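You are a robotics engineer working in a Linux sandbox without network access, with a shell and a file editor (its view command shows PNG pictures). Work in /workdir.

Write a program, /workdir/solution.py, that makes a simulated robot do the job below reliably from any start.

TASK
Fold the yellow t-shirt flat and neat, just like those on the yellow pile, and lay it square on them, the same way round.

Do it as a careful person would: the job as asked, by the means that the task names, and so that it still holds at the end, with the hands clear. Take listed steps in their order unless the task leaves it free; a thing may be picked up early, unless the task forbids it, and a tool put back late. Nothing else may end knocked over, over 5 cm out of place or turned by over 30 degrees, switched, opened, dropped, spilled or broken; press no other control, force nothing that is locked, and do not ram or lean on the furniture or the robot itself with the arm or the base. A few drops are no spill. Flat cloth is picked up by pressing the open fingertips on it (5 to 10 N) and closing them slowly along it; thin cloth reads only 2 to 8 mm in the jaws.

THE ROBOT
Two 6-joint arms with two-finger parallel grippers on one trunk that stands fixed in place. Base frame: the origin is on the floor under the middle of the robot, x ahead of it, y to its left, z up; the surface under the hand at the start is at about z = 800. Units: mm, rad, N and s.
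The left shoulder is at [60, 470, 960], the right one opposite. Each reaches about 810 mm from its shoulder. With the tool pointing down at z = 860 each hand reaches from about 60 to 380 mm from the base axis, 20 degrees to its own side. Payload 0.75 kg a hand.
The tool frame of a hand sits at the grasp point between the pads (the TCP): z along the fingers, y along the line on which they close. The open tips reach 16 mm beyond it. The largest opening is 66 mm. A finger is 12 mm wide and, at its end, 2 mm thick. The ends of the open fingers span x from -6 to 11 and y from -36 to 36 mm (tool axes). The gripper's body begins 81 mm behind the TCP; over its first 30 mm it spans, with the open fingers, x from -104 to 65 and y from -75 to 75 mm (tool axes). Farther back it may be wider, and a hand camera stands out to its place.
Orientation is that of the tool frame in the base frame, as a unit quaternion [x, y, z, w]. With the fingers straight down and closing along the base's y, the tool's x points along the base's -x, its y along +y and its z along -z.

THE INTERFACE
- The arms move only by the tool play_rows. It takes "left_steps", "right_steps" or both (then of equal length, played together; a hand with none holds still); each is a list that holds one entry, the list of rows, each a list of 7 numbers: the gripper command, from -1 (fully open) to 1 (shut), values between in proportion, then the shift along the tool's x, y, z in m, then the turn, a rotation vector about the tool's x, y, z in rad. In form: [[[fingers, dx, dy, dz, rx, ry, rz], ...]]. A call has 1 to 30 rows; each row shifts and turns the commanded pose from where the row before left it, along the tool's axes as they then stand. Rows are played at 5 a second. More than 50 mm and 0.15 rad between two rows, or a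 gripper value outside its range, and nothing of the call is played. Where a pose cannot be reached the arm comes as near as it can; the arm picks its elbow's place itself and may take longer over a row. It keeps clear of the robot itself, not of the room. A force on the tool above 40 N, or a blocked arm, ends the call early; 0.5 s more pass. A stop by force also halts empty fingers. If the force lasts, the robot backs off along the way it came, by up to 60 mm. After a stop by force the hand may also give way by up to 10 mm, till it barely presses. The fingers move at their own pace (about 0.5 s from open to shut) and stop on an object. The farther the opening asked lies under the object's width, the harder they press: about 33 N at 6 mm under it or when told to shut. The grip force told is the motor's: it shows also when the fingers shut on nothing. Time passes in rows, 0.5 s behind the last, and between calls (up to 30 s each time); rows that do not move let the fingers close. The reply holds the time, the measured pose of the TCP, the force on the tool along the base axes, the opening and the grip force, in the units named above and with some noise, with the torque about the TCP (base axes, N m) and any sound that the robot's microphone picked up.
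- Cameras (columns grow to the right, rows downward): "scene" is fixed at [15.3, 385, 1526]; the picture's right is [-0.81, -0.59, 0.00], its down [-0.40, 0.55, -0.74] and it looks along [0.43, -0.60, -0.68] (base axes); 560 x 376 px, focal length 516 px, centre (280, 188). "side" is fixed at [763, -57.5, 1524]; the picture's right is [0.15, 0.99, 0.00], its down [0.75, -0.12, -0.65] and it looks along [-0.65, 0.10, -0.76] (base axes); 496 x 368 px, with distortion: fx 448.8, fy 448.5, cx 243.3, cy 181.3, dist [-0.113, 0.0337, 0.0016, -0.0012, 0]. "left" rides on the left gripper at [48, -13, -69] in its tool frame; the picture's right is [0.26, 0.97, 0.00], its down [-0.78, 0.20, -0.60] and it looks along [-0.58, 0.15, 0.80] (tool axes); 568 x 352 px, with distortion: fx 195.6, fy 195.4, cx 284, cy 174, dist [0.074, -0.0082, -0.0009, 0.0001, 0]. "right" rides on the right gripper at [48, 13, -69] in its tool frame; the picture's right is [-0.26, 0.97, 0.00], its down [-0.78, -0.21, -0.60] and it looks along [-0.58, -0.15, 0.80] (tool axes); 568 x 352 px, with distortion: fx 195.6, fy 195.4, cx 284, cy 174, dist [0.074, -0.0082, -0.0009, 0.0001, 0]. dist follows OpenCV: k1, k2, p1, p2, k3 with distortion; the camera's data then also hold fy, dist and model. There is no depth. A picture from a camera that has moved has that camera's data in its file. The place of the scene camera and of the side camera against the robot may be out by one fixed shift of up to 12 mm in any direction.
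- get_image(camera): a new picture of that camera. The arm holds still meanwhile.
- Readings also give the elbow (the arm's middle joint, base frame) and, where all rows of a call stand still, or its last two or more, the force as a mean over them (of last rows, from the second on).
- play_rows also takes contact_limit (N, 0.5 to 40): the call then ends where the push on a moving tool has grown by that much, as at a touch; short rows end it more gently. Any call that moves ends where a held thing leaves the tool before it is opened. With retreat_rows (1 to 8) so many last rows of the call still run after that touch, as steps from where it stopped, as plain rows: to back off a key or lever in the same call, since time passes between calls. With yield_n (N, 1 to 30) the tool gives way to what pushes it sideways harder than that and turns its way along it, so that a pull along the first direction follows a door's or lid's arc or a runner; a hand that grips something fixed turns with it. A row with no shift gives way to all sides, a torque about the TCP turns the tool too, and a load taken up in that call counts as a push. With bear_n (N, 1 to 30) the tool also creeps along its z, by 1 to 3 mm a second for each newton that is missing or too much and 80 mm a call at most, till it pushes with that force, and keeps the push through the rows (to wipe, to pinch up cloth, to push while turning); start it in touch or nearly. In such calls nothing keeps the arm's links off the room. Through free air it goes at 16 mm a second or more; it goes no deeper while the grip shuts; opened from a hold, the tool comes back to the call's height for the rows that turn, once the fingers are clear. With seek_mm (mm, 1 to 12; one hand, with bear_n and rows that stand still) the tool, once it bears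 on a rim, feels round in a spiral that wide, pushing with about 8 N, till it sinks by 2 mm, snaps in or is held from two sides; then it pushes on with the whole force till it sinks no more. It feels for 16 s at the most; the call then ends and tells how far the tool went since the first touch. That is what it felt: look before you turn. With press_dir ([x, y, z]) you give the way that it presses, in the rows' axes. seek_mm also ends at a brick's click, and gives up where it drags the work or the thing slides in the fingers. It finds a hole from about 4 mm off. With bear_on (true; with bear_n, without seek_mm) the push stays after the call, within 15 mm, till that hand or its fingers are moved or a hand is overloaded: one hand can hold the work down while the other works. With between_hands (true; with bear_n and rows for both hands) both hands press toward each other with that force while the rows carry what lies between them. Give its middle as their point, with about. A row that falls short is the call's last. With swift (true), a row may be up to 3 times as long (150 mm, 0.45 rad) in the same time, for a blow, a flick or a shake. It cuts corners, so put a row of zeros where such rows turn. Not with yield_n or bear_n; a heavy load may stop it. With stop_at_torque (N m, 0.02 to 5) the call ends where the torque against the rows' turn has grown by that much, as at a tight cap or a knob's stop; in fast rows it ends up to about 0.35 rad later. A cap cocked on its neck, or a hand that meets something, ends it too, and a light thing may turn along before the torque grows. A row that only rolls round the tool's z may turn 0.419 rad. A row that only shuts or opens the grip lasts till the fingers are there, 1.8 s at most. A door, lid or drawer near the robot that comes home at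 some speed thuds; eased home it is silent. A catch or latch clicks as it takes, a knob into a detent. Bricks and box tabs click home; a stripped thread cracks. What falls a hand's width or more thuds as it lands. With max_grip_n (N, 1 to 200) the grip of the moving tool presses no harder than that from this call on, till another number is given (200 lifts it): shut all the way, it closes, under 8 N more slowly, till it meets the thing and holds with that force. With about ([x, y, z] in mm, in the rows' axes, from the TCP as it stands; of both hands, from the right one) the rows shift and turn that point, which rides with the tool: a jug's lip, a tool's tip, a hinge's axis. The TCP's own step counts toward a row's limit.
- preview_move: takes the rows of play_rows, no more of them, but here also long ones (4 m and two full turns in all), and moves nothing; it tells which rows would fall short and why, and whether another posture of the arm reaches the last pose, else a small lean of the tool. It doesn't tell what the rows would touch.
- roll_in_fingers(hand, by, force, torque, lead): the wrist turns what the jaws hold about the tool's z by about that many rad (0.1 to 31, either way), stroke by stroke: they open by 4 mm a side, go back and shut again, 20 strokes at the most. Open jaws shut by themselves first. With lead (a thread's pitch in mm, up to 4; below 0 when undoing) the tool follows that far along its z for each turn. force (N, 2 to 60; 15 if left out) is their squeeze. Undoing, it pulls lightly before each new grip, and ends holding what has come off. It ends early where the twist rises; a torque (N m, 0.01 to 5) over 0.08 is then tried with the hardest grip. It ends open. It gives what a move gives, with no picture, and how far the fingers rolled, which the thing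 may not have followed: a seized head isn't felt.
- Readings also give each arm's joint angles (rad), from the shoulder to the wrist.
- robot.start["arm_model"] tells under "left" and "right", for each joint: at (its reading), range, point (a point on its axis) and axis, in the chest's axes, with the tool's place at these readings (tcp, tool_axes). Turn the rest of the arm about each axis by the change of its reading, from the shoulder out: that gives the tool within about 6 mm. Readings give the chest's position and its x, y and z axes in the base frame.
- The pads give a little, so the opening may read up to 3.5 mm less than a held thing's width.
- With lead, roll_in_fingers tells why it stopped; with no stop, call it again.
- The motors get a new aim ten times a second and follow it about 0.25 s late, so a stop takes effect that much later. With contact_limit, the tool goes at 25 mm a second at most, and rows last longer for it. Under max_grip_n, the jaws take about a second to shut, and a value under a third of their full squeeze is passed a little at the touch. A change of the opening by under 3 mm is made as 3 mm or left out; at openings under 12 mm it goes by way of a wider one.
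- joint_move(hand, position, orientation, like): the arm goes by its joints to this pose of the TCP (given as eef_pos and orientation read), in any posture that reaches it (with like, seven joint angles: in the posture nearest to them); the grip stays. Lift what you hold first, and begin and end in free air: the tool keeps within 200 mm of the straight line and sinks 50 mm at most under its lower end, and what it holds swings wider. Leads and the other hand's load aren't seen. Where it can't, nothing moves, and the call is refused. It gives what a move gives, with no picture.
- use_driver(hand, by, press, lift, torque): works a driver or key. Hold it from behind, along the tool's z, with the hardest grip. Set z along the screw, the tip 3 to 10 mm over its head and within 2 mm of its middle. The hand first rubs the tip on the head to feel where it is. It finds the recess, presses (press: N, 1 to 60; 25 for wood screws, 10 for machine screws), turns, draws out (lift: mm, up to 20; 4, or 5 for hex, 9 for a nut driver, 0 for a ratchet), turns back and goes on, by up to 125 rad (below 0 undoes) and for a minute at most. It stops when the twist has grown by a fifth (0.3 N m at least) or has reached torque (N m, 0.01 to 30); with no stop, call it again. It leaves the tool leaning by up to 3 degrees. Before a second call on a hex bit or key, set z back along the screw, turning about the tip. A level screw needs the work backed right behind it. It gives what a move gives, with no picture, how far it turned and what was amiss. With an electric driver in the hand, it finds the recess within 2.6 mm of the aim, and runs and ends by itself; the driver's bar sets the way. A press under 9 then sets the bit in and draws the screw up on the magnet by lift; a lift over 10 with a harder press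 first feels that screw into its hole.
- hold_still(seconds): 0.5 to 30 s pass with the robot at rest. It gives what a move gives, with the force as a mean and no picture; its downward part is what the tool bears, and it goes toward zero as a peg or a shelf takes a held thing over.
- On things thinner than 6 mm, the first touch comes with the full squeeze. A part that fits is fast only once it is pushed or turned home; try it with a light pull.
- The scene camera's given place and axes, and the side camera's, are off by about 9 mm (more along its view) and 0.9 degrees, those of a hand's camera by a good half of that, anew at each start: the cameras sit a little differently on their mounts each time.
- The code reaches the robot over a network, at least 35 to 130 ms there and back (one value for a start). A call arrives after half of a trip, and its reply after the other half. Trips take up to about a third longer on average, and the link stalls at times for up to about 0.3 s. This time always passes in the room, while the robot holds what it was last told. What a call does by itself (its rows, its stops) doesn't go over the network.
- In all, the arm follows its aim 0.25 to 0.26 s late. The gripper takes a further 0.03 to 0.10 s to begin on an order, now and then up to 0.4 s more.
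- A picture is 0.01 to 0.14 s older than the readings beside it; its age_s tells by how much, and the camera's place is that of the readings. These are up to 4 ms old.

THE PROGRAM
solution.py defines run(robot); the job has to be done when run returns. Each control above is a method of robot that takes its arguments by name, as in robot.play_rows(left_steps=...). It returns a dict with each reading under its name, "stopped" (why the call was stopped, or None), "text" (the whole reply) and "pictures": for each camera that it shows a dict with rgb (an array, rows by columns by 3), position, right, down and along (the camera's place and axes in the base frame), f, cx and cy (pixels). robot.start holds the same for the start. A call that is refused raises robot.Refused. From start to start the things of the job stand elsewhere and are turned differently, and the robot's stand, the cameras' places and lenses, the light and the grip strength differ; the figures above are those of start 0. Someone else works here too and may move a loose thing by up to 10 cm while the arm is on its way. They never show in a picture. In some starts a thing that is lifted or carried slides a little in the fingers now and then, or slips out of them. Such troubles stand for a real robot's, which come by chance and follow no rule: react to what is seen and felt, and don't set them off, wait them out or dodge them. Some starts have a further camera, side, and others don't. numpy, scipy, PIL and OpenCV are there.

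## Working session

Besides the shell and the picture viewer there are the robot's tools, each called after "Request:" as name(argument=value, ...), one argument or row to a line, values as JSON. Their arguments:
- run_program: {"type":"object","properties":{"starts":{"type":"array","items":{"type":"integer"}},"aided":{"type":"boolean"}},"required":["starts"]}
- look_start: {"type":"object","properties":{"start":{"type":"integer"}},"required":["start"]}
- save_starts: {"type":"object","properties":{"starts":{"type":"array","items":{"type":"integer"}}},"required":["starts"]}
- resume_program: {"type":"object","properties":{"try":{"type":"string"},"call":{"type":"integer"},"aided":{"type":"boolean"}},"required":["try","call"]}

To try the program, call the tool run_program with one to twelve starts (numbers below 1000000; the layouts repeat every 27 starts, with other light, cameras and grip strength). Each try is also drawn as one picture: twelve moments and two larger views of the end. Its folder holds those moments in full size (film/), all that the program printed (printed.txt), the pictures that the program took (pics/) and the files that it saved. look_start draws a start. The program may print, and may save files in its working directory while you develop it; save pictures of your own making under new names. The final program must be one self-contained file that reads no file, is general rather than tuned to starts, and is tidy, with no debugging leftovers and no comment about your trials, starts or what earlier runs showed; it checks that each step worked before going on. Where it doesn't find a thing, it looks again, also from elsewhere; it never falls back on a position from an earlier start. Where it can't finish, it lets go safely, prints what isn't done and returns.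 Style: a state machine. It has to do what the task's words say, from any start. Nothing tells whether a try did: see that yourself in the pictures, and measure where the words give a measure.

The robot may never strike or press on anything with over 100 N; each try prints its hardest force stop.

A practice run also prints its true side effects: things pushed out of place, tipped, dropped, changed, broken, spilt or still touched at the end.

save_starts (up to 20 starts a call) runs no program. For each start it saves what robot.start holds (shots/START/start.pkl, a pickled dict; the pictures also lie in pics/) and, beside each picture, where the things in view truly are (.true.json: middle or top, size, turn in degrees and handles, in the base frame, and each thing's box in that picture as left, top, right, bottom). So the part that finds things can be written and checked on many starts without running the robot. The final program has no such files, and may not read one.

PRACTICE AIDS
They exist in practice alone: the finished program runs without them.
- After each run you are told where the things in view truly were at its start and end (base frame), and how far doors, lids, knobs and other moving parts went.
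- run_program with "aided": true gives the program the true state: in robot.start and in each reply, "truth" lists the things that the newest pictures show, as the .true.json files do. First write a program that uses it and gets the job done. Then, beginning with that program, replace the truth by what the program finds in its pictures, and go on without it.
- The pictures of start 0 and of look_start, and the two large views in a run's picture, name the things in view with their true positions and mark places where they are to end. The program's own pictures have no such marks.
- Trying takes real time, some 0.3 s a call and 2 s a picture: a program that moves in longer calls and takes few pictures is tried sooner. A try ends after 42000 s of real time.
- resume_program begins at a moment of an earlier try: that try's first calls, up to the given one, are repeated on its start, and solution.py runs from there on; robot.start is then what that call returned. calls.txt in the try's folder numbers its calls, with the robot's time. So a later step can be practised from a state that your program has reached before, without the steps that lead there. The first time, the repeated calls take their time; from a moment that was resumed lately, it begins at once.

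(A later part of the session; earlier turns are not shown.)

```bash
cd /workdir; cat src/e_job.py
```

```text
# ---------------------------------------------------------------- the job

FOLDED_WIDTH, FOLDED_LENGTH = 215.0, 244.0
FLAP = (BODY_WIDTH - FOLDED_WIDTH) / 2
PILE_TOP = TABLE + 50
TIME_LIMIT, MOST_TROUBLES = 900.0, 16

# Where the hands hold a side, in its own axes.
CORNER_HOLD, CUFF_HOLD = np.array([20.0, -26.0]), CUFF_TOP - (7.0, 29.0)
# Trailing a shirt that hangs by one end: how far the hand is to its own side, how high, and how it leans.
TRAIL = ((0, 575, 80), (90, 520, 65), (230, 400, 40), (360, 275, 15))
# Laying a shirt that hangs by one side; first the hem's hand, then the cuff's.
# Lifting it and lowering it before the bench: how far the hands are beyond the bench's edge, and how high.
HOIST = (((130, 290), (150, 300)), ((40, 500), (40, 525)))
LOWER = (((-45, 480), (-45, 515)), ((-45, 150), (-45, 205)))
# Drawing it over the edge, then dropping that side or folding it in: how far the hands are beyond the fold, and how high.
DRAW = (((-280, 135), (-270, 200)), ((-30, 140), (10, 215)))
DROP = (((0, 75), (45, 140)), ((18, 32), (55, 90)))
TUCK = (((-2, 70), (38, 128)), ((3, 42), (5, 112)), ((-11, 35), (-55, 85)), ((-27, 26), (-108, 30)))
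# Laying the folded shirt: the hands' distance from its fold and their height, as shares of its length, and how far it is over.
LAY = ((0.02, 0.97, 0.5), (0.28, 0.8, 0.6), (0.58, 0.55, 0.72), (0.84, 0.3, 0.85), (1.0, 0.13, 0.95))


def farthest_left(x):
    """How far to the left the right hand can hold cloth up."""
    return SHOULDER['right'][1] + np.sqrt(765.0 ** 2 - (x - SHOULDER['right'][0]) ** 2)


def skew_of(along):
    """How far a shirt is turned from lying across the bench with its collar to the right."""
    return wrap(heading(along) + 90)


class Job:
    """The state machine: each state is a method that returns the next one's name, or raises Trouble."""

    def __init__(self, robot):
        self.arms = Arms(robot)
        self.edge = None
        self.shirt = self.box = self.side = self.cuff = None
        self.board = self.home = self.pile = None
        self.holder, self.holds_end, self.hang = 'right', True, 1.0
        self.face_up = self.tucked = self.fetched = self.stacked = False
        self.lays = self.troubles = 0
        self.failed, self.missed = None, []

    def run(self):
        state = 'calibrate'
        while state != 'done':
            state = self.step(state)

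    def step(self, state):
        if state != 'give_up' and not self.stacked and self.arms.reading['time_s'] > TIME_LIMIT:
            return 'give_up'
        try:
            return getattr(self, state)()
        except Trouble as trouble:
            print(f'{state}: {trouble}')
            self.arms.forget_queue()
            self.failed, self.troubles = state, self.troubles + 1
            return 'recover' if self.troubles < MOST_TROUBLES else 'give_up'

    # ------------------------------------------------------------ looking

    def survey(self, thorough=False, height=TABLE + 4):
        """Looks at the work area, from a second place too where the shirt's outline is hidden."""
        views = []
        for stand in (mirrored(self.edge - 10, 135, 1165, 0, 3), mirrored(self.edge + 110, 200, 1115, -90, 5)):
            views += self.arms.views(stand)
            patches = self.shirt_patches(views)
            if patches and patches[0].hidden < 0.01 and not thorough:
                break
        return self.find_shirt(views, height)

    def circle(self, hand, place, z, count=3):
        """Views of a place from up to three sides."""
        side = SIDE[hand]
        stands = ((-110.0, 0.0, 0.0), (10.0, 75.0, -90.0), (10.0, -35.0, 80.0))[:count]
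        return [self.arms.views({hand: placed(hand, min(place[0] + dx, 560.0), place[1] + side * dy, z, side * yaw)})[0]
                for dx, dy, yaw in stands]

    def shirt_patches(self, views, height=TABLE + 4):
        """The cloth on the bench, leaving out the pile and what it hides."""
        pile = Box(self.board.point(0.0, -60.0), self.board.along, BOARD_LENGTH + 80, BOARD_WIDTH + 90)
        return Sight(views, Grid(self.edge - 40, self.edge + 540, -520, 460, 2.0), height).patches(outside=pile)

    def find_shirt(self, views, height=TABLE + 4):
        patches = self.shirt_patches(views, height)
        if not patches:
            raise Trouble('the shirt is not in view')
        self.shirt = patches[0]
        return self.shirt

    def find_pile(self, near, top=PILE_TOP - 6):
        """Finds the board and the outline of what lies on it, looking from farther up where it has to."""
        self.arms.to({'left': placed('left', self.edge + 20, 440, 1100)}, FAST)
        for height in (1150.0, 1240.0):
            views = self.circle('right', near, height)
            grid = Grid(self.edge - 100, 850, near[1] - 330, near[1] + 330, 2.0)
            board, match = find_board(views, grid)
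            patches = Sight(views, grid, top).patches()
            if match > 0.35 and patches:
                self.board = board
                return min(patches, key=lambda patch: np.linalg.norm(patch.centre - board.centre))
        raise Trouble('the pile is not in view')

    # ------------------------------------------------------------ spreading the shirt

    def calibrate(self):
        """Looks over the bench from many sides: this tells the arms' offsets, the bench's edge, the pile and the shirt."""
        stands = [(310, 135, 1165, 0, 10), (420, 200, 1090, -90, 0), (420, 200, 1190, -165, 30),
                  (460, 160, 1000, -30, 0), (400, 240, 1060, 50, 0), (380, 560, 1090, 0, 0)]
        aside = 25 * (self.troubles % 3)
        views = [view for x, y, z, *turned in stands for view in self.arms.views(mirrored(x, y + aside, z + aside, *turned))]
        self.arms.calibration = Calibration()
        if self.arms.calibration.solve(views) < 300:
            raise Trouble('the pictures of the bench do not agree')
        self.board, match = find_board(views, Grid(250, 850, -900, -250, 2.0))
        if match < 0.35:
            raise Trouble('the pile is not in view')
        self.edge = find_edge(views[:8])
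        self.find_shirt(views)
        return 'pick_up'

    def handle(self):
        """Which hand picks the crumpled shirt up, and where: by a cuff if one is known, else by the flap that sticks out most."""
        shirt = self.shirt
        flaps = [(end, way) for end, way, _ in shirt.flaps()] + [(shirt.tip(way), way) for way in (-LEFT, -AHEAD, LEFT)]
        if self.cuff is not None:
            flaps.sort(key=lambda flap: np.linalg.norm(flap[0] - self.cuff) > 70)
        for end, way in flaps:
            grasp = Grasp(end - way * 40, way, span=60.0)
            fresh = all(np.linalg.norm(end - missed) > 40 for missed in self.missed)
            for hand in ('right', 'left'):
                if fresh and grasp.spot[0] > self.edge + 10 and pinch_options(hand, grasp):
                    self.missed.append(end)
                    self.holds_end |= self.cuff is not None and np.linalg.norm(end - self.cuff) <= 70
                    return hand, grasp
        self.missed = []
        raise Trouble('no part of the shirt is within reach')

    def pick_up(self):
        """Looks at the shirt from near by and pinches it with one hand."""
        arms = self.arms
        looker = 'right' if self.shirt.centre[1] < 60 else 'left'
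        arms.to(self.aside(OTHER[looker]), FAST)
        self.find_shirt(self.circle(looker, self.shirt.centre, 1070.0))
        self.holder, grasp = self.handle()
        if self.holder != looker:
            arms.to(self.aside(looker), FAST)
        pinch(arms, {self.holder: grasp}, hover=60.0)
        arms.shift([self.holder], rise=150.0, speed=FAST)
        self.turn_flap(grasp)
        self.missed, self.cuff, self.hang = [], None, 1.0
        return 'trail'

    def aside(self, hand):
        return {hand: placed(hand, self.edge + 60, SIDE[hand] * 330, 1100)}

    def turn_flap(self, grasp):
        """Raises the holding hand over the middle of the bench, turned so that the end it holds points ahead and outward."""
        hand, x = self.holder, self.edge + 150
        yaw = comfortable(hand, (x, SIDE[hand] * 120), self.arms.goal[hand].yaw + SIDE[hand] * 40 - heading(grasp.way))
        self.arms.to({hand: placed(hand, x, SIDE[hand] * 60, 1180, yaw, 30, SHUT)}, FAST)

    def trail(self):
        """Lets the shirt hang from one hand and trails its lowest tip out on the bench."""
        arms, hand, x = self.arms, self.holder, self.edge + 150
        yaw = comfortable(hand, (x, SIDE[hand] * 120), arms.goal[hand].yaw)
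        poses = [{hand: placed(hand, x, SIDE[hand] * (aside * self.hang - 30), TABLE + height * self.hang, yaw, lean * self.hang, SHUT)}
                 for aside, height, lean in TRAIL]
        arms.to(self.aside(OTHER[hand]), FAST).to(poses[0], FAST).wait(2).play()
        check_hold(arms, [hand])
        for pose in poses[1:]:
            arms.to(pose, STEADY + 80)
        self.lays = 0
        return 'take_tail'

    def take_tail(self):
        """Pinches the trailing tip, which is one of the shirt's ends, with the other hand."""
        arms, holder, hand = self.arms, self.holder, OTHER[self.holder]
        views = self.circle(hand, (self.edge + 150, SIDE[hand] * 40), 1060.0, 2)
        check_hold(arms, [holder])
        tail = self.find_shirt(views)
        tip = tail.tip(LEFT * SIDE[hand])
        way = unit(tip - tail.around(tip, 70).mean(0))
        grasp = Grasp(tip - way * 32, way)
        if self.hang > 0.6 and (SIDE[hand] * tip[1] < -130 or not pinch_options(hand, grasp)):
            self.hang *= 0.72
            return 'trail'
        pinch(arms, {hand: grasp})
        check_hold(arms, HANDS)
        arms.shift([hand], rise=60.0)
        if self.holds_end:
            self.holds_end = False
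            return 'spread'
        arms.to({holder: arms.goal[holder].at((self.edge + 150, SIDE[holder] * 240), 1060.0)}).wait()
        arms.shift([holder], grip=OPEN).wait(2).shift([holder], LEFT * SIDE[holder] * 80, 60.0)
        self.holder, self.holds_end, self.hang = hand, True, 1.0
        self.turn_flap(grasp)
        return 'trail'

    def spread(self):
        """Draws the shirt taut between the hands and lays it away from the robot."""
        arms = self.arms

        def hold(ahead, height, half, slant=0.0):
            return {hand: placed(hand, self.edge + ahead + SIDE[hand] * slant, SIDE[hand] * half, TABLE + height, 0, 10, SHUT)
                    for hand in HANDS}

        arms.to(hold(130, 310, 205), FAST)
        for half in np.arange(232.0, 290.0, 14.0):
            arms.to(hold(90, 390, half), FAST).wait(2).play()
            check_hold(arms, HANDS)
            pull = (arms.force('right')[1] - arms.force('left')[1]) / 2
            if pull > 6.5:
                half -= pull - 4.0
                break
        nearer = 0.3 * max(self.edge - 270, 0.0)
        for ahead, height in ((-35, 365), (90, 255), (245, 160), (355, 32)):
            arms.to(hold(ahead - nearer, height, half, 18.0), STEADY + 60)
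        let_go(arms, {hand: LEFT * SIDE[hand] for hand in HANDS}).play()
        return 'assess'

    def free_sides(self):
        """The sides of the shirt that lie free, by their sleeve's outline or else by the hem's."""
        sides = [side for side in find_sides(self.shirt, SIDE_LINE, ARMPIT[0]) if side.misfit < 8]
        hem = find_sides(self.shirt, HEM_LINE, 180.0)[0]
        if hem.misfit < 9:
            sides += [hem, hem.opposite()]
        return sides

    def assess(self):
        """Looks how the shirt lies and picks the step that brings it on."""
        self.survey(thorough=self.tucked)
        tucked, self.tucked = self.tucked, False
        sides = self.free_sides()
        handy = [side for side in sides if -100 < skew_of(side.along) < 120
                 and all(pinch_options(*grasp) for grasp in self.side_grasps(side).items())]
        if not handy or self.lays > 5:
            self.cuff = min((side.place(CUFF_TOP) for side in sides), key=lambda cuff: cuff[0] + cuff[1], default=None)
            return 'pick_up'
        self.side = handy[0]
        self.face_up = self.shirt.print_near(self.side.place(PRINT), 55)[1] > 0.034
        LOG('   side', np.round([self.side.misfit, skew_of(self.side.along), 1000 * self.shirt.print_near(self.side.place(PRINT), 55)[1]], 1))
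        return 'fold_near' if tucked and not self.face_up and self.lies_smooth() else 'lay_flat'

    def side_grasps(self, side):
        """How to take a side: the left hand by its hem corner, the right one by its cuff."""
        shirt, skew = self.shirt, skew_of(side.along)
        corner = shirt.tip(unit(side.out - side.along), side.origin, 70)
        cuff = shirt.tip(unit(side.out + 0.22 * side.along), side.place(CUFF_TOP - (30, 0)), 100)
        way = unit(cuff - shirt.around(cuff, 50).mean(0))
        depth = np.clip((self.edge + 12 - cuff[0]) / max(-way[0], 0.1), 30, 55)
        askew = (-20, 90) if left_of(side.out) @ side.along < 0 else (-90, 20)
        return {'left': Grasp(corner + side.place(CORNER_HOLD) - side.origin, side.out, skew - 90, askew=askew),
                'right': Grasp(cuff - way * depth, way, skew + (90 if skew < 45 else -90))}

    def lay_flat(self):
        """Hangs the shirt by one side and draws it over the bench's edge, which turns it over and smooths it.

        If it comes to lie face down, that side is folded in.
        """
        arms = self.arms
        self.lays += 1
        pinch(arms, self.side_grasps(self.side))
        yaws = {hand: arms.goal[hand].yaw - skew_of(self.side.along) for hand in HANDS}
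        fold = min(self.edge + 376, 712.0)

        def move(rows, start, speed, lean=20.0, middle=-5.0):
            for row in rows:
                half = np.sqrt(np.sum((CUFF_HOLD - CORNER_HOLD) ** 2) - np.sum(np.subtract(*row) ** 2)) / 2
                arms.to({hand: Pose(start + beyond, middle + SIDE[hand] * half, TABLE + height, yaws[hand], lean, 0.0, SHUT)
                         for hand, (beyond, height) in zip(HANDS, row)}, speed, 2)
            arms.wait().play()
            check_hold(arms, HANDS)

        arms.shift(HANDS, rise=70.0)
        move(HOIST, self.edge, FAST, middle=20.0)
        move(LOWER, self.edge, STEADY + 60, middle=20.0)
        move(DRAW, fold, STEADY + 60)
        move(TUCK if self.face_up else DROP, fold, STEADY, 30.0)
        release_flap(arms, -AHEAD if self.face_up else AHEAD).play()
        self.tucked = self.face_up
        return 'assess'

    # ------------------------------------------------------------ folding

    def far_fold(self):
        """The far fold as a side: its end at the hem and its direction; its misfit tells how crooked it is."""
        side, along = self.side, np.arange(30.0, 410.0, 10.0)
        depth = self.shirt.profile(-side.out, side.origin, along * (left_of(-side.out) @ side.along))
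        slope, level = np.polyfit(along, depth, 1)
        way = unit(side.along - slope * side.out)
< truncated lines 297-317 >
... square to the bench, and folds the near side in, a little farther at the hem."""
        arms, fold = self.arms, self.far_fold()
        widths = {'left': FOLDED_WIDTH - 9, 'right': np.clip(2 * self.neck_inset(fold)[0], FOLDED_WIDTH + 3, FOLDED_WIDTH + 11)}
        spots = {hand: fold.local(spot) for hand, spot in pinch(arms, self.side_grasps(self.side)).items()}
        far = max(self.edge + 235, 540.0)
        hem = farthest_left(far - 186) - 106
        drawn = {hand: Pose(far + spots[hand][1], hem + spots['left'][0] - spots[hand][0], TABLE + 25 + 20 * (hand == 'right'),
                            arms.goal[hand].yaw - skew_of(fold.along), grip=SHUT) for hand in HANDS}
        arms.shift(HANDS, rise=32.0)
        arms.to(drawn, STEADY - 60).wait().play()
        check_hold(arms, HANDS)
        flap = {hand: -spots[hand][1] - widths[hand] for hand in HANDS}
        line = {hand: arms.actual(hand).x + flap[hand] for hand in HANDS}
        for share, height, lean in ((-0.5, 0.6, 0), (0.1, 0.75, -10), (0.65, 0.48, -25), (1.0, 0.0, -30)):
            arms.to({hand: drawn[hand]._replace(x=line[hand] + share * flap[hand], z=TABLE + 27 + height * flap[hand], lean_x=lean,
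                                                yaw=folded_over(drawn[hand], AHEAD) if share > 0 else drawn[hand].yaw)
                     for hand in HANDS}, STEADY, 2)
        arms.wait().play()
        check_hold(arms, HANDS)
        release_flap(arms, AHEAD).play()
        return 'check_strip'

    def is_square(self, length, slack, height):
        """Whether the shirt lies across the bench and fills a rectangle of this length and of the pile's width."""
        box = self.box = self.survey(True, height).box(-LEFT)
        LOG('   square', box.centre, np.round([skew_of(box.along), box.length, box.width, 100 * self.shirt.area / box.length / box.width], 1))
        return (abs(box.length - length) < slack and abs(box.width - FOLDED_WIDTH - 5) < 24
                and self.shirt.area > 0.85 * box.length * box.width and abs(skew_of(box.along)) < 20)

    def check_strip(self):
        return 'fold_half' if self.is_square(BODY_LENGTH, 30, TABLE + 7) else 'assess'

    def corner(self, way, across, inset):
        """The point of an end of the strip or pack that lies so far inside one of its sides."""
        side = self.shirt.end(across, self.box.centre + way * (self.box.length / 2 - 40))
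        return self.shirt.end(way, side - across * inset)

    def fold_half(self):
        """Lifts the hem by its corners, which draws the strip to the left, and lays it on the shoulders."""
        arms, way, far = self.arms, -self.box.along, left_of(self.box.along)
        spots = pinch(arms, {'left': Grasp(self.corner(way, far, 22.0) - way * 19, way, 0, 45.0, (0, 0), (6.0, 12.0), 6.0),
                             'right': Grasp(self.corner(way, -far, 22.0) - way * 19, way, 0, 45.0, (20, 40), meet=6.0)})
        middle, line = (spots['left'] + spots['right']) / 2, spots['left'] - spots['right']
        xs = {hand: middle[0] + SIDE[hand] * (np.linalg.norm(line) + 3) / 2 for hand in HANDS}
        held = {hand: arms.goal[hand]._replace(yaw=arms.goal[hand].yaw - heading(line)) for hand in HANDS}
        top = farthest_left(xs['right'])

        def hold(y, height, share, ahead=0.0):
            return {hand: pose.at((xs[hand] + ahead, y), TABLE + height, yaw=pose.yaw + share * (folded_over(pose, LEFT) - pose.yaw))
                    for hand, pose in held.items()}

        arms.shift(HANDS, rise=40.0)
        arms.to(hold((middle[1] + top) / 2, 170, 0.3)).to(hold(top, 315, 0.5)).wait().play()
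        check_hold(arms, HANDS)
        for back, height, share in ((0, 255, 0.5), (70, 180, 0.6), (130, 125, 0.8)):
            arms.to(hold(top - back, height, share), STEADY - 40)
        arms.wait().play()
        check_hold(arms, HANDS)
        collar, side = self.shoulders(np.array([middle[0], top - 258]))
        ahead = np.clip(side - 21 - xs['left'], -25, 25)
        LOG('   collar', collar, 'expected', top - 258, 'side', side, 'ahead', ahead)
        arms.to(hold(collar + 84, 85, 0.9, ahead), SLOW + 40).to(hold(collar + 47, 48, 1.0, ahead), SLOW).wait().play()
        check_hold(arms, HANDS)
        release_flap(arms, -LEFT).play()
        return 'check_pack'

    def shoulders(self, near):
        """The y of the collar's tips and the x of the far side behind them, seen past the hem that the hands hold."""
        grid = Grid(near[0] - 160, near[0] + 160, near[1] - 80, near[1] + 100, 2.0)
        patches = Sight([self.arms.view(hand) for hand in HANDS], grid, TABLE + 7).patches(1500.0)
        if not patches:
            raise Trouble('the shoulders are not in view')
        collar = patches[0].outline[:, 1].min()
        return collar, near[0] + np.median(patches[0].profile(AHEAD, (near[0], collar), np.arange(32.0, 60.0, 4.0)))

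    def check_pack(self):
        if self.is_square(FOLDED_LENGTH + 10, 24, TABLE + 13):
            return 'fetch_pile'
        return 'clear_pile' if self.fetched else 'assess'

    # ------------------------------------------------------------ stacking

    def slide_board(self, centre, angle, slack=20.0):
        """Pushes the board by its edges, with the open fingertips, until it lies at a place."""
        arms, hand = self.arms, 'right'
        for _ in range(6):
            board = self.board
            miss, twist = centre - board.centre, wrap(angle - heading(board.along))
            if np.linalg.norm(miss) < slack and abs(twist) < 14:
                return
            normal, depth = max(((way * sign, size / 2) for way, size in ((board.along, board.length), (left_of(board.along), board.width))
                                 for sign in (1, -1)), key=lambda edge: edge[0] @ miss)
            twist = np.clip(twist, -np.linalg.norm(miss) / 16, np.linalg.norm(miss) / 16)
            slant = np.clip(wrap(heading(miss) - heading(normal) - twist / 2), -20, 20)
            way = direction(heading(normal) + twist / 2 + slant)
            travel = miss @ way
            aside = -depth * np.tan(np.radians(slant)) - 12000 * np.radians(twist) / travel

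            def behind(share, gap, height):
                facing = direction(heading(normal) + share * twist)
                place = board.centre + way * share * travel - facing * (depth + 8 + gap) + left_of(facing) * aside
                return {hand: Pose(*place, TABLE + height, wrap(heading(normal), 180) + share * twist)}

            arms.to(behind(0, 16, 130), FAST).to(behind(0, 16, 30)).to(behind(0, 16, 3), SLOW).to(behind(0, -4, 3), SLOW / 2)
            arms.to(behind(1, -6, 3), SLOW).to(behind(1, 20, 8), SLOW).to(behind(1, 20, 130), FAST).play()
            self.pile = self.find_pile(board.centre + way * travel).box(self.board.along)
        raise Trouble('the board with the pile does not go to its place')

    def fetch_pile(self):
        """Slides the board with the pile to where both hands reach it."""
        self.pile = self.find_pile(self.board.centre).box(self.board.along)
        if not self.fetched:
            self.home, self.fetched = self.board, True
        y = self.shirt.outline[:, 1].min() - 38 - BOARD_WIDTH / 2
        self.slide_board(np.array([np.clip(400 + 1.5 * (y + 205), self.edge + 50, max(self.edge + 50, 400)), y]), 0.0, 14.0)
        return 'stack'

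    def stack(self):
        """Lifts the folded shirt by the corners of its open end and lays it on the pile, face up."""
        arms, pack, pile = self.arms, self.box, self.pile
        far = left_of(pack.along)
        end = self.corner(pack.along, far, 27.0) - pack.along * 46
        near = self.shirt.end(-far, end - far * 100) + far * 40
        spots = pinch(arms, {'left': Grasp(near, -far, -90, 60.0, (0, 0), (8.0, 21.0), -7.0)})
        arms.to({'left': arms.goal['left'].moved(rise=24.0).leaning(far * 46)})
        spots.update(pinch(arms, {'right': Grasp(end, pack.along, 0, 62.0, (0, 20), (8.0, 21.0), -7.0)}))
        spots = {'left': spots['left'] + far * 5, 'right': spots['right']}
        middle, line = (spots['left'] + spots['right']) / 2, spots['left'] - spots['right']
        hang = pack.length / 2 + (middle - pack.centre) @ pack.along
        fold = pile.point(3 - pack.length / 2, -(middle - pack.centre) @ far)
        twist = wrap(heading(left_of(pile.along)) - heading(line))
        held = dict(arms.goal)

        def hold(place, z, turned, flipped):
            across = direction(heading(line) + twist * turned)
            half = across * (np.linalg.norm(line) / 2 + 6)
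            left = held['left'].at(place + half, z, yaw=held['left'].yaw + twist * turned + 180 * flipped)
            right = held['right'].at(place - half, z + 24 * max(flipped - 0.5, 0), yaw=held['right'].yaw + twist * turned)
            return {'left': left.leaning(-across * min(40 + 60 * flipped, 62)),
                    'right': right.leaning(left_of(across) * 66 * (flipped - 0.45))}

        arms.to({hand: pose.at(pose.place, TABLE + 45) for hand, pose in held.items()})
        arms.to(hold(middle - pack.along * 45, TABLE + 150, 0.1, 0.3)).play()
        LOOK(arms)
        arms.to(hold(middle - pack.along * 45, PILE_TOP + hang + 50, 0.3, 0.5))
        arms.to(hold(fold - pile.along * 8, PILE_TOP + hang + 35, 1.0, 0.5), STEADY - 60).wait(2).play()
        check_hold(arms, HANDS)
        for ahead, height, flipped in LAY:
            arms.to(hold(fold + pile.along * ahead * hang, PILE_TOP + height * hang, 1.0, flipped), SLOW + 20)
        arms.wait().play()
        check_hold(arms, HANDS)
        away = unit(left_of(pile.along) + 0.25 * pile.along)
        arms.to({'left': arms.goal['left']._replace(grip=24.0), 'right': arms.goal['right'].moved(pile.along * 12, grip=30.0)}).wait()
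        arms.to({'left': arms.goal['left'].moved(away * 62, 8.0), 'right': arms.goal['right'].moved(pile.along * 44, 24.0)}, SLOW)
        arms.to({'left': arms.goal['left'].moved(away * 40, 70.0), 'right': arms.goal['right'].moved(rise=70.0).leaning((0, 0))}).play()
        return 'inspect'

    def inspect(self):
        """Checks that the shirt shows its print and that nothing of it sticks out over the pile's edges."""
        stack = self.find_pile(self.board.centre, PILE_TOP + 10)
        over = self.pile.beyond(stack.outline).max()
        spot, ink = stack.print_near(self.pile.point(-30.0), 70)
        LOG('   inspect', round(over), self.pile.local(spot), round(ink, 3), self.pile, stack.box(self.pile.along))
        self.stacked = over < 28 and ink > 0.025
        return 'put_back' if self.stacked else 'clear_pile'

    def put_back(self):
        """Slides the board to where it stood."""
        self.slide_board(self.home.centre, heading(self.home.along))
        self.fetched = False
        if not self.stacked:
            return 'assess'
        print('The shirt lies folded on the pile.')
        return 'done'

    # ------------------------------------------------------------ when something went wrong

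    def beside_pile(self):
        """Whether the shirt lies on the bench, clear of the board."""
        patches = self.shirt_patches(self.arms.views(mirrored(self.edge - 10, 135, 1165, 0, 3)))
        return bool(patches) and patches[0].area > 25000 and self.board.beyond(patches[0].outline).min() > 5

    def clear_pile(self):
        """Takes the shirt off the pile and the board, so that it can be folded anew."""
        stack = self.find_pile(self.board.centre, PILE_TOP)
        if self.beside_pile():
            return 'put_back'
        beyond = self.board.beyond(stack.outline)
        end = stack.outline[np.argmax(beyond)]
        way = unit(end - stack.around(end, 70).mean(0))
        grasp = Grasp(end - way * 32, way)
        if beyond.max() < 80 or end[0] < self.edge or not pinch_options('right', grasp):
            grasp = Grasp(stack.centre, LEFT, span=OPEN, meet=OPEN / 2, floor=PILE_TOP + 8)
        self.arms.to({'left': placed('left', self.edge + 20, 440, 1100)}, FAST)
        pinch(self.arms, {'right': grasp})
        self.arms.shift(['right'], rise=120.0).play()
        self.set_down(self.free_hands())
        return 'put_back'

    def free_hands(self):
        """Opens the hands and takes them aside, but for one that holds the shirt up; returns that one."""
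        arms = self.arms
        raised = [hand for hand in HANDS if arms.goal[hand].grip == SHUT and arms.opening(hand) >= HELD
                  and arms.actual(hand).z > TABLE + 70]
        carrier = raised[-1] if raised else None
        empty = [hand for hand in HANDS if hand != carrier]
        arms.to({hand: arms.goal[hand].moved(rise=6.0, grip=max(arms.goal[hand].grip, 45.0)) for hand in empty}).wait(2)
        arms.to({hand: arms.goal[hand].moved(rise=max(1010 - arms.goal[hand].z, 0.0)) for hand in empty})
        arms.to({hand: placed(hand, 330, SIDE[hand] * 420, 1130) for hand in empty}, FAST)
        if carrier:
            arms.to({carrier: arms.goal[carrier].moved(rise=max(1250 - arms.goal[carrier].z, 0.0))}, FAST)
        arms.play()
        return carrier

    def set_down(self, carrier):
        """Lays the shirt that a hand holds up in the work area and lets it go."""
        if carrier:
            x, y = 0.7 * self.edge + 245, 90.0 if self.fetched else 0.0
            yaw = comfortable(carrier, (x, y), self.arms.goal[carrier].yaw)
            self.arms.to({carrier: placed(carrier, x, y, 1320, yaw, 70, SHUT)}).wait(2)
            self.arms.to({carrier: placed(carrier, x, y - 20, TABLE + 110, yaw, 30, SHUT)})
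            let_go(self.arms, {carrier: -outward(carrier, (x, y))}).play()

    def recover(self):
        """Frees the hands and goes on from what is to be seen."""
        carrier = self.free_hands()
        self.tucked = False
        if carrier and not self.fetched and self.failed not in ('trail', 'take_tail'):
            self.holder, self.holds_end, self.hang = carrier, True, 1.0
            return 'trail'
        self.set_down(carrier)
        if self.shirt is None:
            return 'calibrate'
        if not self.fetched:
            return 'assess'
        self.find_pile(self.board.centre)
        if self.stacked:
            return 'put_back'
        return 'check_pack' if self.beside_pile() else 'clear_pile'

    def give_up(self):
        """Lets go, puts the board back if it can, and tells what is left undone."""
        try:
            self.set_down(self.free_hands())
            if self.fetched:
                self.find_pile(self.board.centre)
                self.slide_board(self.home.centre, heading(self.home.along))
                self.fetched = False
        except Trouble as trouble:
            print(f'give_up: {trouble}')
        if not self.stacked:
            print('Not done: the shirt does not lie folded on the pile.')
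        if self.fetched:
            print('Not done: the board with the pile is not back in its place.')
        return 'done'


def run(robot):
    Job(robot).run()
```

```bash
cd /workdir; cat dev/hooks.py dev/r7.py dev/d3.py tools/dry.py tools/build.sh tools/sub.py; cat /tmp/t1.py; ls runs | tail -20
```

```text
# ================================================================ DEV ONLY
import pickle, time, os, traceback
np.set_printoptions(precision=1, suppress=True, linewidth=220)
DEV = dict(state='', n=0, t0=time.time(), calls=0)
def LOG(*a):
    with open('log.txt', 'a') as f: print(*a, file=f)
_play, _view = Arms.play_rows, Arms.view
def play_rows(self, queue, pressing):
    t = self.reading['time_s']; DEV['calls'] += 1; err = None
    stop = None
    try: stop = _play(self, queue, pressing)
    except Trouble as e: err = e
    o = f"  #{DEV['calls']} rows={len(queue)} t={self.reading['time_s']} dt={self.reading['time_s']-t:.1f} wall={time.time()-DEV['t0']:.0f}"
    for h in HANDS:
        if queue[0][h] != queue[-1][h] or queue[-1][h].grip < 1:
            a = self.actual(h); g = queue[-1][h]
            o += f"\n      {h[0]} {np.array(g[:6]).round().astype(int).tolist()} err={np.subtract(a[:3], g[:3])} F={self.force(h)} open={a.grip}"
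    extra = [l for l in self.reading['text'].split('\n') if not l.startswith(('time_s', 'left', 'right', 'chest', 'stops so far'))]
    LOG(o, extra or '', err or '', stop or '')
    if err: raise err
    if DEV.get('peek') and any(queue[-1][h].grip < 1 and queue[0][h] != queue[-1][h] for h in HANDS) and max(queue[-1][h].z for h in HANDS if queue[-1][h].grip < 1) > 800:
        peek(self, 'side' if 'side' in self.robot.start['pictures'] or DEV.get('side') else 'scene')
        for c in DEV.get('also', {}).get(DEV['state'], []): peek(self, c)
    return stop
def view(self, hand):
    v = _view(self, hand); DEV['n'] += 1; DEV['calls'] += 1
    pickle.dump({'pic': v.picture, 'cam': hand, 'rep': {k: x for k, x in self.reading.items() if k != 'pictures'}}, open(f"v{DEV['n']:03d}_{DEV['state']}_{hand}.pkl", 'wb'))
    for t in self.reading.get('truth', []):
        if 'board' in t['name']: DEV['board'] = t
        if 'folded' in t['name']: DEV['top' if t['centre'][2] > 830 else 'low'] = t
    return v
Arms.play_rows, Arms.view = play_rows, view
def peek(arms, cam):
    r = arms.robot.get_image(camera=cam); p = r['pictures'][cam]; DEV['calls'] += 1
    arms.reading.update({k: v for k, v in r.items() if k != 'truth'})
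    cv2.imwrite(f"k{DEV['calls']:03d}_{DEV['state']}_{cam}.png", p['rgb'][..., ::-1])
def save(job, state):
    d = {k: ('NT', type(v).__name__, tuple(v)) if hasattr(v, '_fields') else v for k, v in vars(job).items() if k != 'arms' and isinstance(v, (int, float, str, tuple, list, dict, np.ndarray))}
    if job.shirt is not None: d['shirt'] = ('PATCH', job.shirt.outline)
    d['has_side'] = 'side' in job.arms.robot.start['pictures'] or DEV.get('side', False)
    pickle.dump(dict(job=d, errors=job.arms.calibration.errors, aim=job.arms.aim, goal={h: tuple(p) for h, p in job.arms.goal.items()}, sense=job.arms.sense, state=state, calls=DEV['calls'], n=DEV['n'],
                     key=[job.arms.reading[k] for k in ('time_s', 'left_eef_pos', 'right_eef_pos')]), open(f"s{DEV['calls']:03d}_{state}.pk", 'wb'))
    pickle.dump(job.arms.calibration.errors, open('cal.pk', 'wb'))
def restore(job):
    import glob
    r = job.arms.reading; best = None
    if r['time_s'] < 1: return None
    for f in sorted(glob.glob('/workdir/runs/*/s[0-9]*.pk')):
        D = pickle.load(open(f, 'rb')); k = D['key']
        e = abs(k[0]-r['time_s'])*.3+np.abs(np.subtract(k[1], r['left_eef_pos'])).sum()+np.abs(np.subtract(k[2], r['right_eef_pos'])).sum()
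        if best is None or e < best[0]: best = e, f, D
    e, f, D = best; LOG('restored', f, e); print('restored', f, round(e, 1))
    for k, v in D['job'].items():
        if isinstance(v, tuple) and isinstance(v[0], str) and v[0] == 'NT': v = globals()[v[1]](*v[2])
        elif isinstance(v, tuple) and isinstance(v[0], str) and v[0] == 'PATCH':
            S = Sight([], Grid(150, 950, -850, 460, 2.0)); S.seen[:] = True; v = Patch(S, v[1])
        setattr(job, k, v)
    DEV['side'] = D['job'].get('has_side')
    job.arms.calibration.errors = D['errors']; job.arms.aim = D['aim']; job.arms.goal = {h: Pose(*p) for h, p in D['goal'].items()}
    job.arms.sense = D.get('sense', job.arms.sense)
    DEV['calls'], DEV['n'] = D['calls'], D['n']
    return D['state']
def note(job, state):
    DEV['state'] = state; save(job, state); LOG('==', state, 'call', DEV['calls'], 't', job.arms.reading['time_s'])
    for t in job.arms.reading.get('truth', []):
        if t['name'] == 'yellow t-shirt': LOG('   truth', np.array(t['own_corners'], int).tolist(), 'neck', t['neck'], 'top', t['top_z'], 'corners', np.array(t['corners'], int).tolist())
    if 'board' in DEV: LOG('   board truth', DEV['board']['centre'], DEV['board']['yaw'] + 90, 'top', DEV.get('top', {}).get('centre'), DEV.get('top', {}).get('yaw'), 'seen', job.board and (job.board.centre, round(heading(job.board.along))))
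def LOOK(arms):
    for h in HANDS: arms.view(h)
_step = Job.step
def step(self, state):
    note(self, state)
    new = _step(self, state)
    if new in ('recover', 'give_up'): LOG('TROUBLE in', state)
    print(round(self.arms.reading['time_s']), state, end=' | ')
    return new
Job.step = step
def run(robot):
    job = Job(robot)
    state = restore(job) or 'calibrate'
    DEV['peek'] = True
    while state != 'done':
        if job.arms.reading['time_s'] > 250 and state in ('assess', 'pick_up', 'recover', 'lay_flat') or state == 'clear_pile' or (job.troubles > 3):
            print('dev stop'); break
        state = job.step(state)
    note(job, state)
half=np.array([(0,0),(288,0),(287,36),(374,86),(432,0),(461,-78),(469,-100),(485,-118),(474,-137),(468,-174)],float)
def shirt(o,ang,cut=None):
    full=np.vstack([half,(half*[1,-1]-[0,348])[::-1]])
    if cut: full[:,1]=np.maximum(full[:,1],-cut)
    a=g['direction'](ang); return patch(np.array(o)+full@np.array([a,-g['left_of'](a)]))
def step(J,name):
    g['DEV']['state']=name; t=J.arms.reading['time_s']; g['LOG']('==',name); n='?'
    try: n=getattr(J,name)()
    except g['Trouble'] as e: print('   TROUBLE',name,e); J.arms.forget_queue()
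    return f"{name} {J.arms.reading['time_s']-t:.0f} >{n}"
for E,th in ((270,15),(320,-15),(370,0)):
    J=job(E); o=[]; print(E); J.shoulders=lambda near:(near[1],near[0]+100)
    J.board=g['Box'](np.array([500.,-570]),g['direction'](th),310.,270.)
    J.shirt=patch([(E+100,50),(E+300,50),(E+300,-150),(E+230,-150),(E+230,-250),(E+160,-250),(E+160,-150),(E+100,-150)]); o.append(step(J,'pick_up')); o.append(step(J,'trail'))
    J.shirt=patch([(E+100,-100),(E+150,90),(E+200,-100)]); o.append(step(J,'take_tail')); o.append(step(J,'spread'))
    X=E+355-.3*(E-270)
    for hx in (X-340,X-250):
        J.shirt=patch([(hx+10,194),(hx-10,-154),(X-70,-174),(X-50,-260),(X+20,-290),(X+25,290),(X-50,260),(X-70,174)]); o.append(step(J,'assess'))
    o.append(step(J,'lay_flat'))
    F=min(E+376,712)
    J.shirt=shirt((F-282,188),-90,282); o.append(step(J,'assess')); J.face_up=True; o.append(step(J,'lay_flat'))
    o.append(step(J,'assess')); o.append(step(J,'fold_near'))
    f=max(E+235,540); y=g['farthest_left'](f-186)-76; J.shirt=patch([(f,y),(f,y-475),(f-222,y-475),(f-198,y)]); o.append(step(J,'check_strip')); o.append(step(J,'fold_half'))
    Y=-470+np.sqrt(765**2-(f-198+22-60)**2)-3
    J.shirt=patch([(f,Y),(f,Y-235),(f-50,Y-255),(f-170,Y-255),(f-222,Y-235),(f-212,Y)]); o.append(step(J,'check_pack'))
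    def fb(near,top=0):
        J.arms.to({'left':g['placed']('left',E+20,440,1100)},480)
        J.circle('right',near,1150.); a=g['direction'](th if near[1]<-400 else 0)
        J.board=g['Box'](np.array(near),a,310.,270.); print('   board',np.round(near)); b=J.board; return patch([b.point(u*122,v*107) for u,v in ((1,1),(1,-1),(-1,-1),(-1,1))])
    J.find_pile=fb
    for n in ('fetch_pile','stack','inspect'): o.append(step(J,n))
    J.beside_pile=lambda: False
    for n in ('clear_pile','put_back'): o.append(step(J,n))
    print(o,J.arms.reading['time_s'])
"""dry-run against a kinematic stub that serves stored pictures warped to the asked pose (flat world)"""
import sys, pickle, json, os, numpy as np
src=open('/workdir/solution.py').read()
g={}; exec(src,g); Rot=g['Rotation']
class Stub:
    class Refused(Exception): pass
    def __init__(s):
        s.start=pickle.load(open('/workdir/shots/0/start.pkl','rb')); s.cur=dict(s.start); s.cur['text']=''; s.cur['stopped']=None
    def play_rows(s,**k):
        B={}
        for h in ('left','right'):
            q0=None
            p=np.array(s.cur[h+'_eef_pos'],float); R=Rot.from_quat(s.cur[h+'_orientation']).as_matrix(); rows=k[h+'_steps'][0]; n=len(rows); assert n<=30
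            f=3 if k.get('swift') else 1
            for r in rows:
                assert np.linalg.norm(r[1:4])<=0.05*f and np.linalg.norm(r[4:])<=0.15*f and abs(r[0])<=1,r
                p=p+R@np.array(r[1:4])*1000; R=R@Rot.from_rotvec(r[4:]).as_matrix()
                q=g['joint_angles'](h,p,R); m=g['joint_margin'](h,p,R)
                if m<0.02: print('   !! margin',h,p.round(),round(m,2),g['DEV']['state'])
                elif q0 is not None and np.abs(q-q0).max()>0.7: print('   !! jump',h,p.round(),(q-q0).round(1),g['DEV']['state'])
                q0=q
                sp=[((0,50,-96),33),((0,-50,-96),33),((-85,0,-110),32),((48,0,-69),25),((0,0,-150),40),((0,0,-200),45),((0,0,-30),30)]
                b=[(p+R@np.array(c),rr) for c,rr in sp]; pts=g['joint_lines'](h,p,R)[1]; b+=[(pts[3]+(pts[2]-pts[3])*t,32) for t in (.2,.4,.6,.8)]
                B.setdefault(h,[]).append(b)
                low=min((p+R@np.array(c))[2] for c in ((-104,30,-81),(-104,-30,-81),(65,25,-60),(65,-25,-60),(30,75,-81),(-30,75,-81),(30,-75,-81),(-30,-75,-81)))
                if low<787: print('   !! low body',h,p.round(),round(low),g['DEV']['state'])
            s.cur[h+'_eef_pos']=p; s.cur[h+'_orientation']=Rot.from_matrix(R).as_quat(); s.cur[h+'_opening']=max(4.5,33*(1-rows[-1][0]))
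            s.cur[h+'_wrist_force']=[0,-7*g['SIDE'][h],0]
        gap=[min(np.linalg.norm(a-b)-ra-rb for a,ra in L for b,rb in Rr) for L,Rr in zip(B['left'],B['right'])]
        if min(gap)<32: print('   !! close',round(min(gap)),'row',int(np.argmin(gap)),'of',len(gap),g['DEV']['state'])
        s.cur['time_s']=round(s.cur['time_s']+n*.2+.6,1); return dict(s.cur)
    def get_image(s,camera): return dict(s.cur)
os.makedirs('/tmp/dry',exist_ok=True); os.chdir('/tmp/dry'); os.system('rm -f /tmp/dry/*')
def patch(poly):
    G=g['Grid'](200,950,-800,460,2.); S=g['Sight']([],G); S.seen[:]=True; S.yellow=G.fill(np.array(poly,float)); return S.patches()[0]
_S=g['Sight']; g['Sight']=lambda v,G,h=0: _S([],G)
def job(E):
    J=g['Job'](Stub()); J.edge=E; J.twist=45; J.lays=0; J.peak=150.; J.survey=lambda thorough=False,height=0: ([J.arms.to(s,480).wait().play() for s in [g['mirrored'](E-10,135,1165,0,3)]+[g['mirrored'](E+110,200,1115,-90,5)]*thorough],J.shirt)[1]
    J.shirt_patches=lambda v,h=0:[J.shirt]; J.arms.view=lambda h: None
    return J
exec(open(sys.argv[1] if os.path.isabs(sys.argv[1]) else '/workdir/'+sys.argv[1]).read())
#!/bin/bash
cd /workdir; cat src/[a-y]_*.py dev/hooks.py dev/$1.py > solution.py; python3 -m py_compile solution.py && echo built
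def sub(path, old, new, count=1):
    path='/workdir/'+path; s=open(path).read(); assert old in s, (path, old); open(path,'w').write(s.replace(old,new,count))
def cut(path, a, b, new=''):
    path='/workdir/'+path; s=open(path).read(); i=s.index(a); j=s.index(b,i); open(path,'w').write(s[:i]+new+s[j:])
exec(open('/workdir/tools/seq.py').read().rsplit('if __name__',1)[0])
old=Sight.classify
def make(top,k):
  def classify(view, grid, height):
        rgb = cv2.GaussianBlur(view.rgb, (0, 0), 0.6)
        tone = np.log(rgb + 8)
        lin = tone - np.log(top - rgb)
        light = cv2.GaussianBlur(view.rgb.max(-1), (0, 0), 1.0)
        dark = light < 0.45 * np.percentile(light, 85)
        fingers = morph(morph(dark, cv2.MORPH_OPEN, 3), cv2.MORPH_DILATE, 4)
        flat, seen = view.flatten(np.dstack([lin @ (-1.5,2.5,-1.0), tone @ (-1.0, 0.4, 0.27), fingers]), grid, height)
        seen &= flat[..., 2] < 0.01
        drop = view.position[2] - height
        distance = np.hypot(np.linalg.norm(grid.places - view.position[:2], axis=-1), drop)
        seen &= distance < 2.3 * drop
        if seen.sum() < 500:
            return np.zeros((3, *grid.shape), np.float32)
        index = flat[..., 0]
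        wood = np.percentile(index[seen], 20)
        wood = np.median(index[seen & (index < wood + 0.12*k)])
        coloured = seen & (index > wood + 0.18*k)
        if coloured.sum() < 200:
            return np.zeros(grid.shape), np.zeros(grid.shape), seen * (drop / distance ** 2) ** 2
        cloth = np.percentile(index[coloured], 30)
        yellow = np.clip((index - wood) / (cloth - wood), 0, 1)
        return yellow, flat[..., 1] - np.median(flat[..., 1][coloured]), seen * (drop / distance ** 2) ** 2
  return classify
new=make(290.,1.7)
out=[]
for d in runs('021')+runs('022'):
    C=calib(d)
    for st,F in groups(d,['pick_up','take_tail','assess','check_strip','check_pack','grab','take_cuff','pick_cuff'])[:9]:
        V=[C.correct(load(f)) for f in F]; G=Grid(240,800,-400,360,2.0); R=[]
        for c in (old,new):
            Sight.classify=staticmethod(c); P=Sight(V,G).patches(); R.append(P[0] if P else None)
        if R[0] is None or R[1] is None: print(d,st,R); continue
        x=R[0].mask^R[1].mask; big=morph(x,cv2.MORPH_OPEN,1).sum()*4
        out.append((big,d,st,F,R[0].outline,R[1].outline,R[1].area-R[0].area,len(R[0].outline)))
Sight.classify=staticmethod(old)
out.sort(key=lambda o:-o[0]); print([o[0] for o in out]); print('mean growth mm',np.mean([o[6]/o[7]/2 for o in out]))
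ims=[];lab=[]
for big,d,st,F,a,b,*_ in out[:15]:
    C=calib(d); V=[C.correct(load(f)) for f in F]; G=Grid(240,800,-400,360,2.0); im=photo(V,G); draw(im,G,a,(255,0,0)); draw(im,G,b,(0,0,255)); ims.append(im); lab.append(d[-11:]+st)
sheet(ims,5,'/workdir/view/a.png',lab)
017_start9
018_start9
019_start9
020_start9
021_start27
021_start28
021_start32
021_start39
021_start40
021_start45
021_start48
021_start51
022_start50
022_start54
022_start55
022_start57
022_start63
022_start66
022_start72
022_start75
```

```bash
cd /workdir; sed -n 292,322p src/e_job.py; for s in 50 54 55 57 63 66 72 75; do echo "--- $s"; cat runs/022_start$s/printed.txt | head -c 1200; echo; done; cat tools/seq.py
```

```text
        """The far fold as a side: its end at the hem and its direction; its misfit tells how crooked it is."""
        side, along = self.side, np.arange(30.0, 410.0, 10.0)
        depth = self.shirt.profile(-side.out, side.origin, along * (left_of(-side.out) @ side.along))
        slope, level = np.polyfit(along, depth, 1)
        way = unit(side.along - slope * side.out)
        return Side(side.place((0.0, -level)), way, left_of(way), np.abs(depth - level - slope * along).max())

    def neck_inset(self, fold):
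        """How far the neck is from the far fold, and how far the outline there is from a collar's."""
        neck, misfit = find_neck(self.shirt, fold.along, fold.place((380.0, -FOLDED_WIDTH / 2)))
        return -fold.local(neck)[1], misfit

    def lies_smooth(self):
        """Whether the outline is that of a flat shirt whose far side is folded in as far as it should be."""
        fold = self.far_fold()
        inset, collar = self.neck_inset(fold)
        depths = -fold.local(self.side.place([(0.0, 0.0), ARMPIT]))[:, 1]
        hem = self.shirt.profile(-fold.along, fold.place((60.0, 0.0)), np.arange(15.0, depths[0] - 12, 5.0))
        slant = np.ptp(hem) if len(hem) else np.inf
        corner = np.linalg.norm(self.shirt.outline - self.side.origin, axis=1).min()
        LOG('   smooth', np.round([self.side.misfit, skew_of(fold.along), fold.misfit, inset, collar, *depths, slant, corner, self.shirt.box(fold.along).length], 1))
        return (abs(skew_of(fold.along)) < 25 and fold.misfit < 16 and collar < 5 and abs(inset - FOLDED_WIDTH / 2 - 3) < 22
                and np.abs(depths - BODY_WIDTH + FLAP).max() < 36 and slant < 22 and corner < 22)

    def fold_near(self):
        """Draws the shirt nearer and square to the bench, and folds the near side in, a little farther at the hem."""
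        arms, fold = self.arms, self.far_fold()
        widths = {'left': FOLDED_WIDTH - 9, 'right': np.clip(2 * self.neck_inset(fold)[0], FOLDED_WIDTH + 3, FOLDED_WIDTH + 11)}
        spots = {hand: fold.local(spot) for hand, spot in pinch(arms, self.side_grasps(self.side)).items()}
        far = max(self.edge + 235, 540.0)
        hem = farthest_left(far - 186) - 106
--- 50
12 calibrate | 29 pick_up | 33 trail | 43 take_tail | 54 spread | 56 assess | 73 lay_flat | 75 assess | 88 pick_up | 91 trail | 102 take_tail | 108 trail | 118 take_tail | 127 spread | 129 assess | 146 lay_flat | 148 assess | 166 lay_flat | 170 assess | 188 lay_flat | 190 assess | 207 lay_flat | 211 assess | 222 fold_near | 227 check_strip | 242 fold_half | 246 check_pack | fetch_pile: the pile is not in view
279 fetch_pile | dev stop

--- 54
13 calibrate | 32 pick_up | 35 trail | 46 take_tail | 58 spread | 62 assess | lay_flat: a move fell short
76 lay_flat | 80 recover | 82 trail | 93 take_tail | 104 spread | 109 assess | 124 pick_up | 127 trail | 138 take_tail | 144 trail | 156 take_tail | 169 spread | 174 assess | 189 pick_up | 192 trail | 204 take_tail | 210 trail | 221 take_tail | 231 spread | 236 assess | lay_flat: the left hand holds no cloth
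252 lay_flat | dev stop

--- 55
12 calibrate | 30 pick_up | 33 trail | 43 take_tail | 53 spread | 57 assess | 74 lay_flat | 77 assess | 90 pick_up | 95 trail | 105 take_tail | 111 trail | 122 take_tail | 133 spread | 138 assess | 155 lay_flat | 160 assess | 177 lay_flat | 181 assess | 193 fold_near | 197 check_strip | 212 fold_half | 217 check_pack | 221 assess | 237 pick_up | 240 trail | 245 take_tail | 249 trail | 259 take_tail | 266 trail | 271 take_tail | 274 trail | 285 take_tail | 294 spread | dev stop

--- 57
12 calibrate | 30 pick_up | 34 trail | 44 take_tail | 56 spread | 60 assess | 78 lay_flat | 80 assess | 92 pick_up | 96 trail | 107 take_tail | 113 trail | 124 take_tail | 137 spread | 139 assess | 154 pick_up | 158 trail | 168 take_tail | 175 trail | 186 take_tail | 198 spread | 202 assess | 220 lay_flat | 224 assess | 243 lay_flat | 246 assess | 264 lay_flat | dev stop

--- 63
12 calibrate | 30 pick_up | 33 trail | 43 take_tail | 54 spread | 56 assess | 75 lay_flat | 77 assess | 90 pick_up | 95 trail | 105 take_tail | 112 trail | 122 take_tail | 133 spread | 135 assess | 153 lay_flat | 156 assess | 174 lay_flat | 178 assess | 190 fold_near | 194 check_strip | 210 fold_half | 214 check_pack | 252 fetch_pile | 279 stack | 287 inspect | put_back: the pile is not in view
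312 put_back | dev stop

--- 66
11 calibrate | 30 pick_up | 33 trail | 38 take_tail | 42 trail | 53 take_tail | 59 spread | 61 assess | 73 pick_up | 77 trail | 87 take_tail | 94 trail | 104 take_tail | 116 spread | 118 assess | 130 pick_up | 134 trail | 145 take_tail | 155 spread | 157 assess | 174 lay_flat | 177 assess | 189 pick_up | 192 trail | 202 take_tail | 208 trail | 219 take_tail | 230 spread | 231 assess | 245 pick_up | 250 trail | 260 take_tail | 267 trail | take_tail: a move fell short
273 take_tail | dev stop

--- 72
12 calibrate | 30 pick_up | 33 trail | 44 take_tail | 54 spread | 56 assess | 73 lay_flat | 75 assess | 87 pick_up | 91 trail | 101 take_tail | 108 trail | 118 take_tail | 130 spread | 132 assess | 145 pick_up | 150 trail | 160 take_tail | 168 trail | 178 take_tail | 189 spread | 191 assess | 204 pick_up | 208 trail | 218 take_tail | 227 spread | 229 assess | 246 lay_flat | 251 assess | dev stop

--- 75
12 calibrate | 30 pick_up | 33 trail | 44 take_tail | 57 spread | 61 assess | 78 lay_flat | 82 assess | 100 lay_flat | 104 assess | 115 fold_near | 120 check_strip | 136 fold_half | 140 check_pack | 178 fetch_pile | 205 stack | 213 inspect | put_back: the pile is not in view
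238 put_back | 249 recover | The shirt lies folded on the pile.
276 put_back | 
"""seq.py RUN starts|all states [res] [box]: ortho photos of each group of views made in these states"""
exec(open('/workdir/tools/st.py').read().split("if __name__")[0])
def groups(d,states):
    out=[]; last=None
    for f in sorted(glob.glob(d+'/v*.pkl')):
        st=os.path.basename(f)[5:].rsplit('_',1)[0]; t=pickle.load(open(f,'rb'))['rep']['time_s']
        if last is None or st!=last[0] or t-last[1]>5: out.append((st,[]))
        out[-1][1].append(f); last=st,t
    return [g for g in out if g[0] in states]
if __name__=='__main__':
    res=float(sys.argv[4]) if len(sys.argv)>4 else 2.; box=eval(sys.argv[5]) if len(sys.argv)>5 else (240,760,-380,320); G=Grid(*box,res); ims=[]; lab=[]
    for d in runs(sys.argv[1]):
        if sys.argv[2]!='all' and d.split('start')[1].split('_')[0] not in sys.argv[2].split(','): continue
        C=calib(d)
        for st,F in groups(d,sys.argv[3].split(',')):
            V=[C.correct(load(f)) for f in F]; im=photo(V,G); ticks(im,G)
            for p in Sight(V,G).patches()[:1]: draw(im,G,p.outline)
            marks(im,G,F[-1]); ims.append(im); lab.append(d.split('/')[-1].replace('start','')+' '+st)
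    sheet(ims,int(1800/G.shape[1]),'/workdir/view/a.png',lab)
```

```bash
cd /workdir; export OMP_NUM_THREADS=1; python3 tools/seq.py 022 50,54,55,57,63,75 assess 3.2 "(240,800,-400,360)"; python3 -c "
import cv2; print(cv2.imread('/workdir/view/a.png').shape)"
```

```text
(885, 1673, 3)
```

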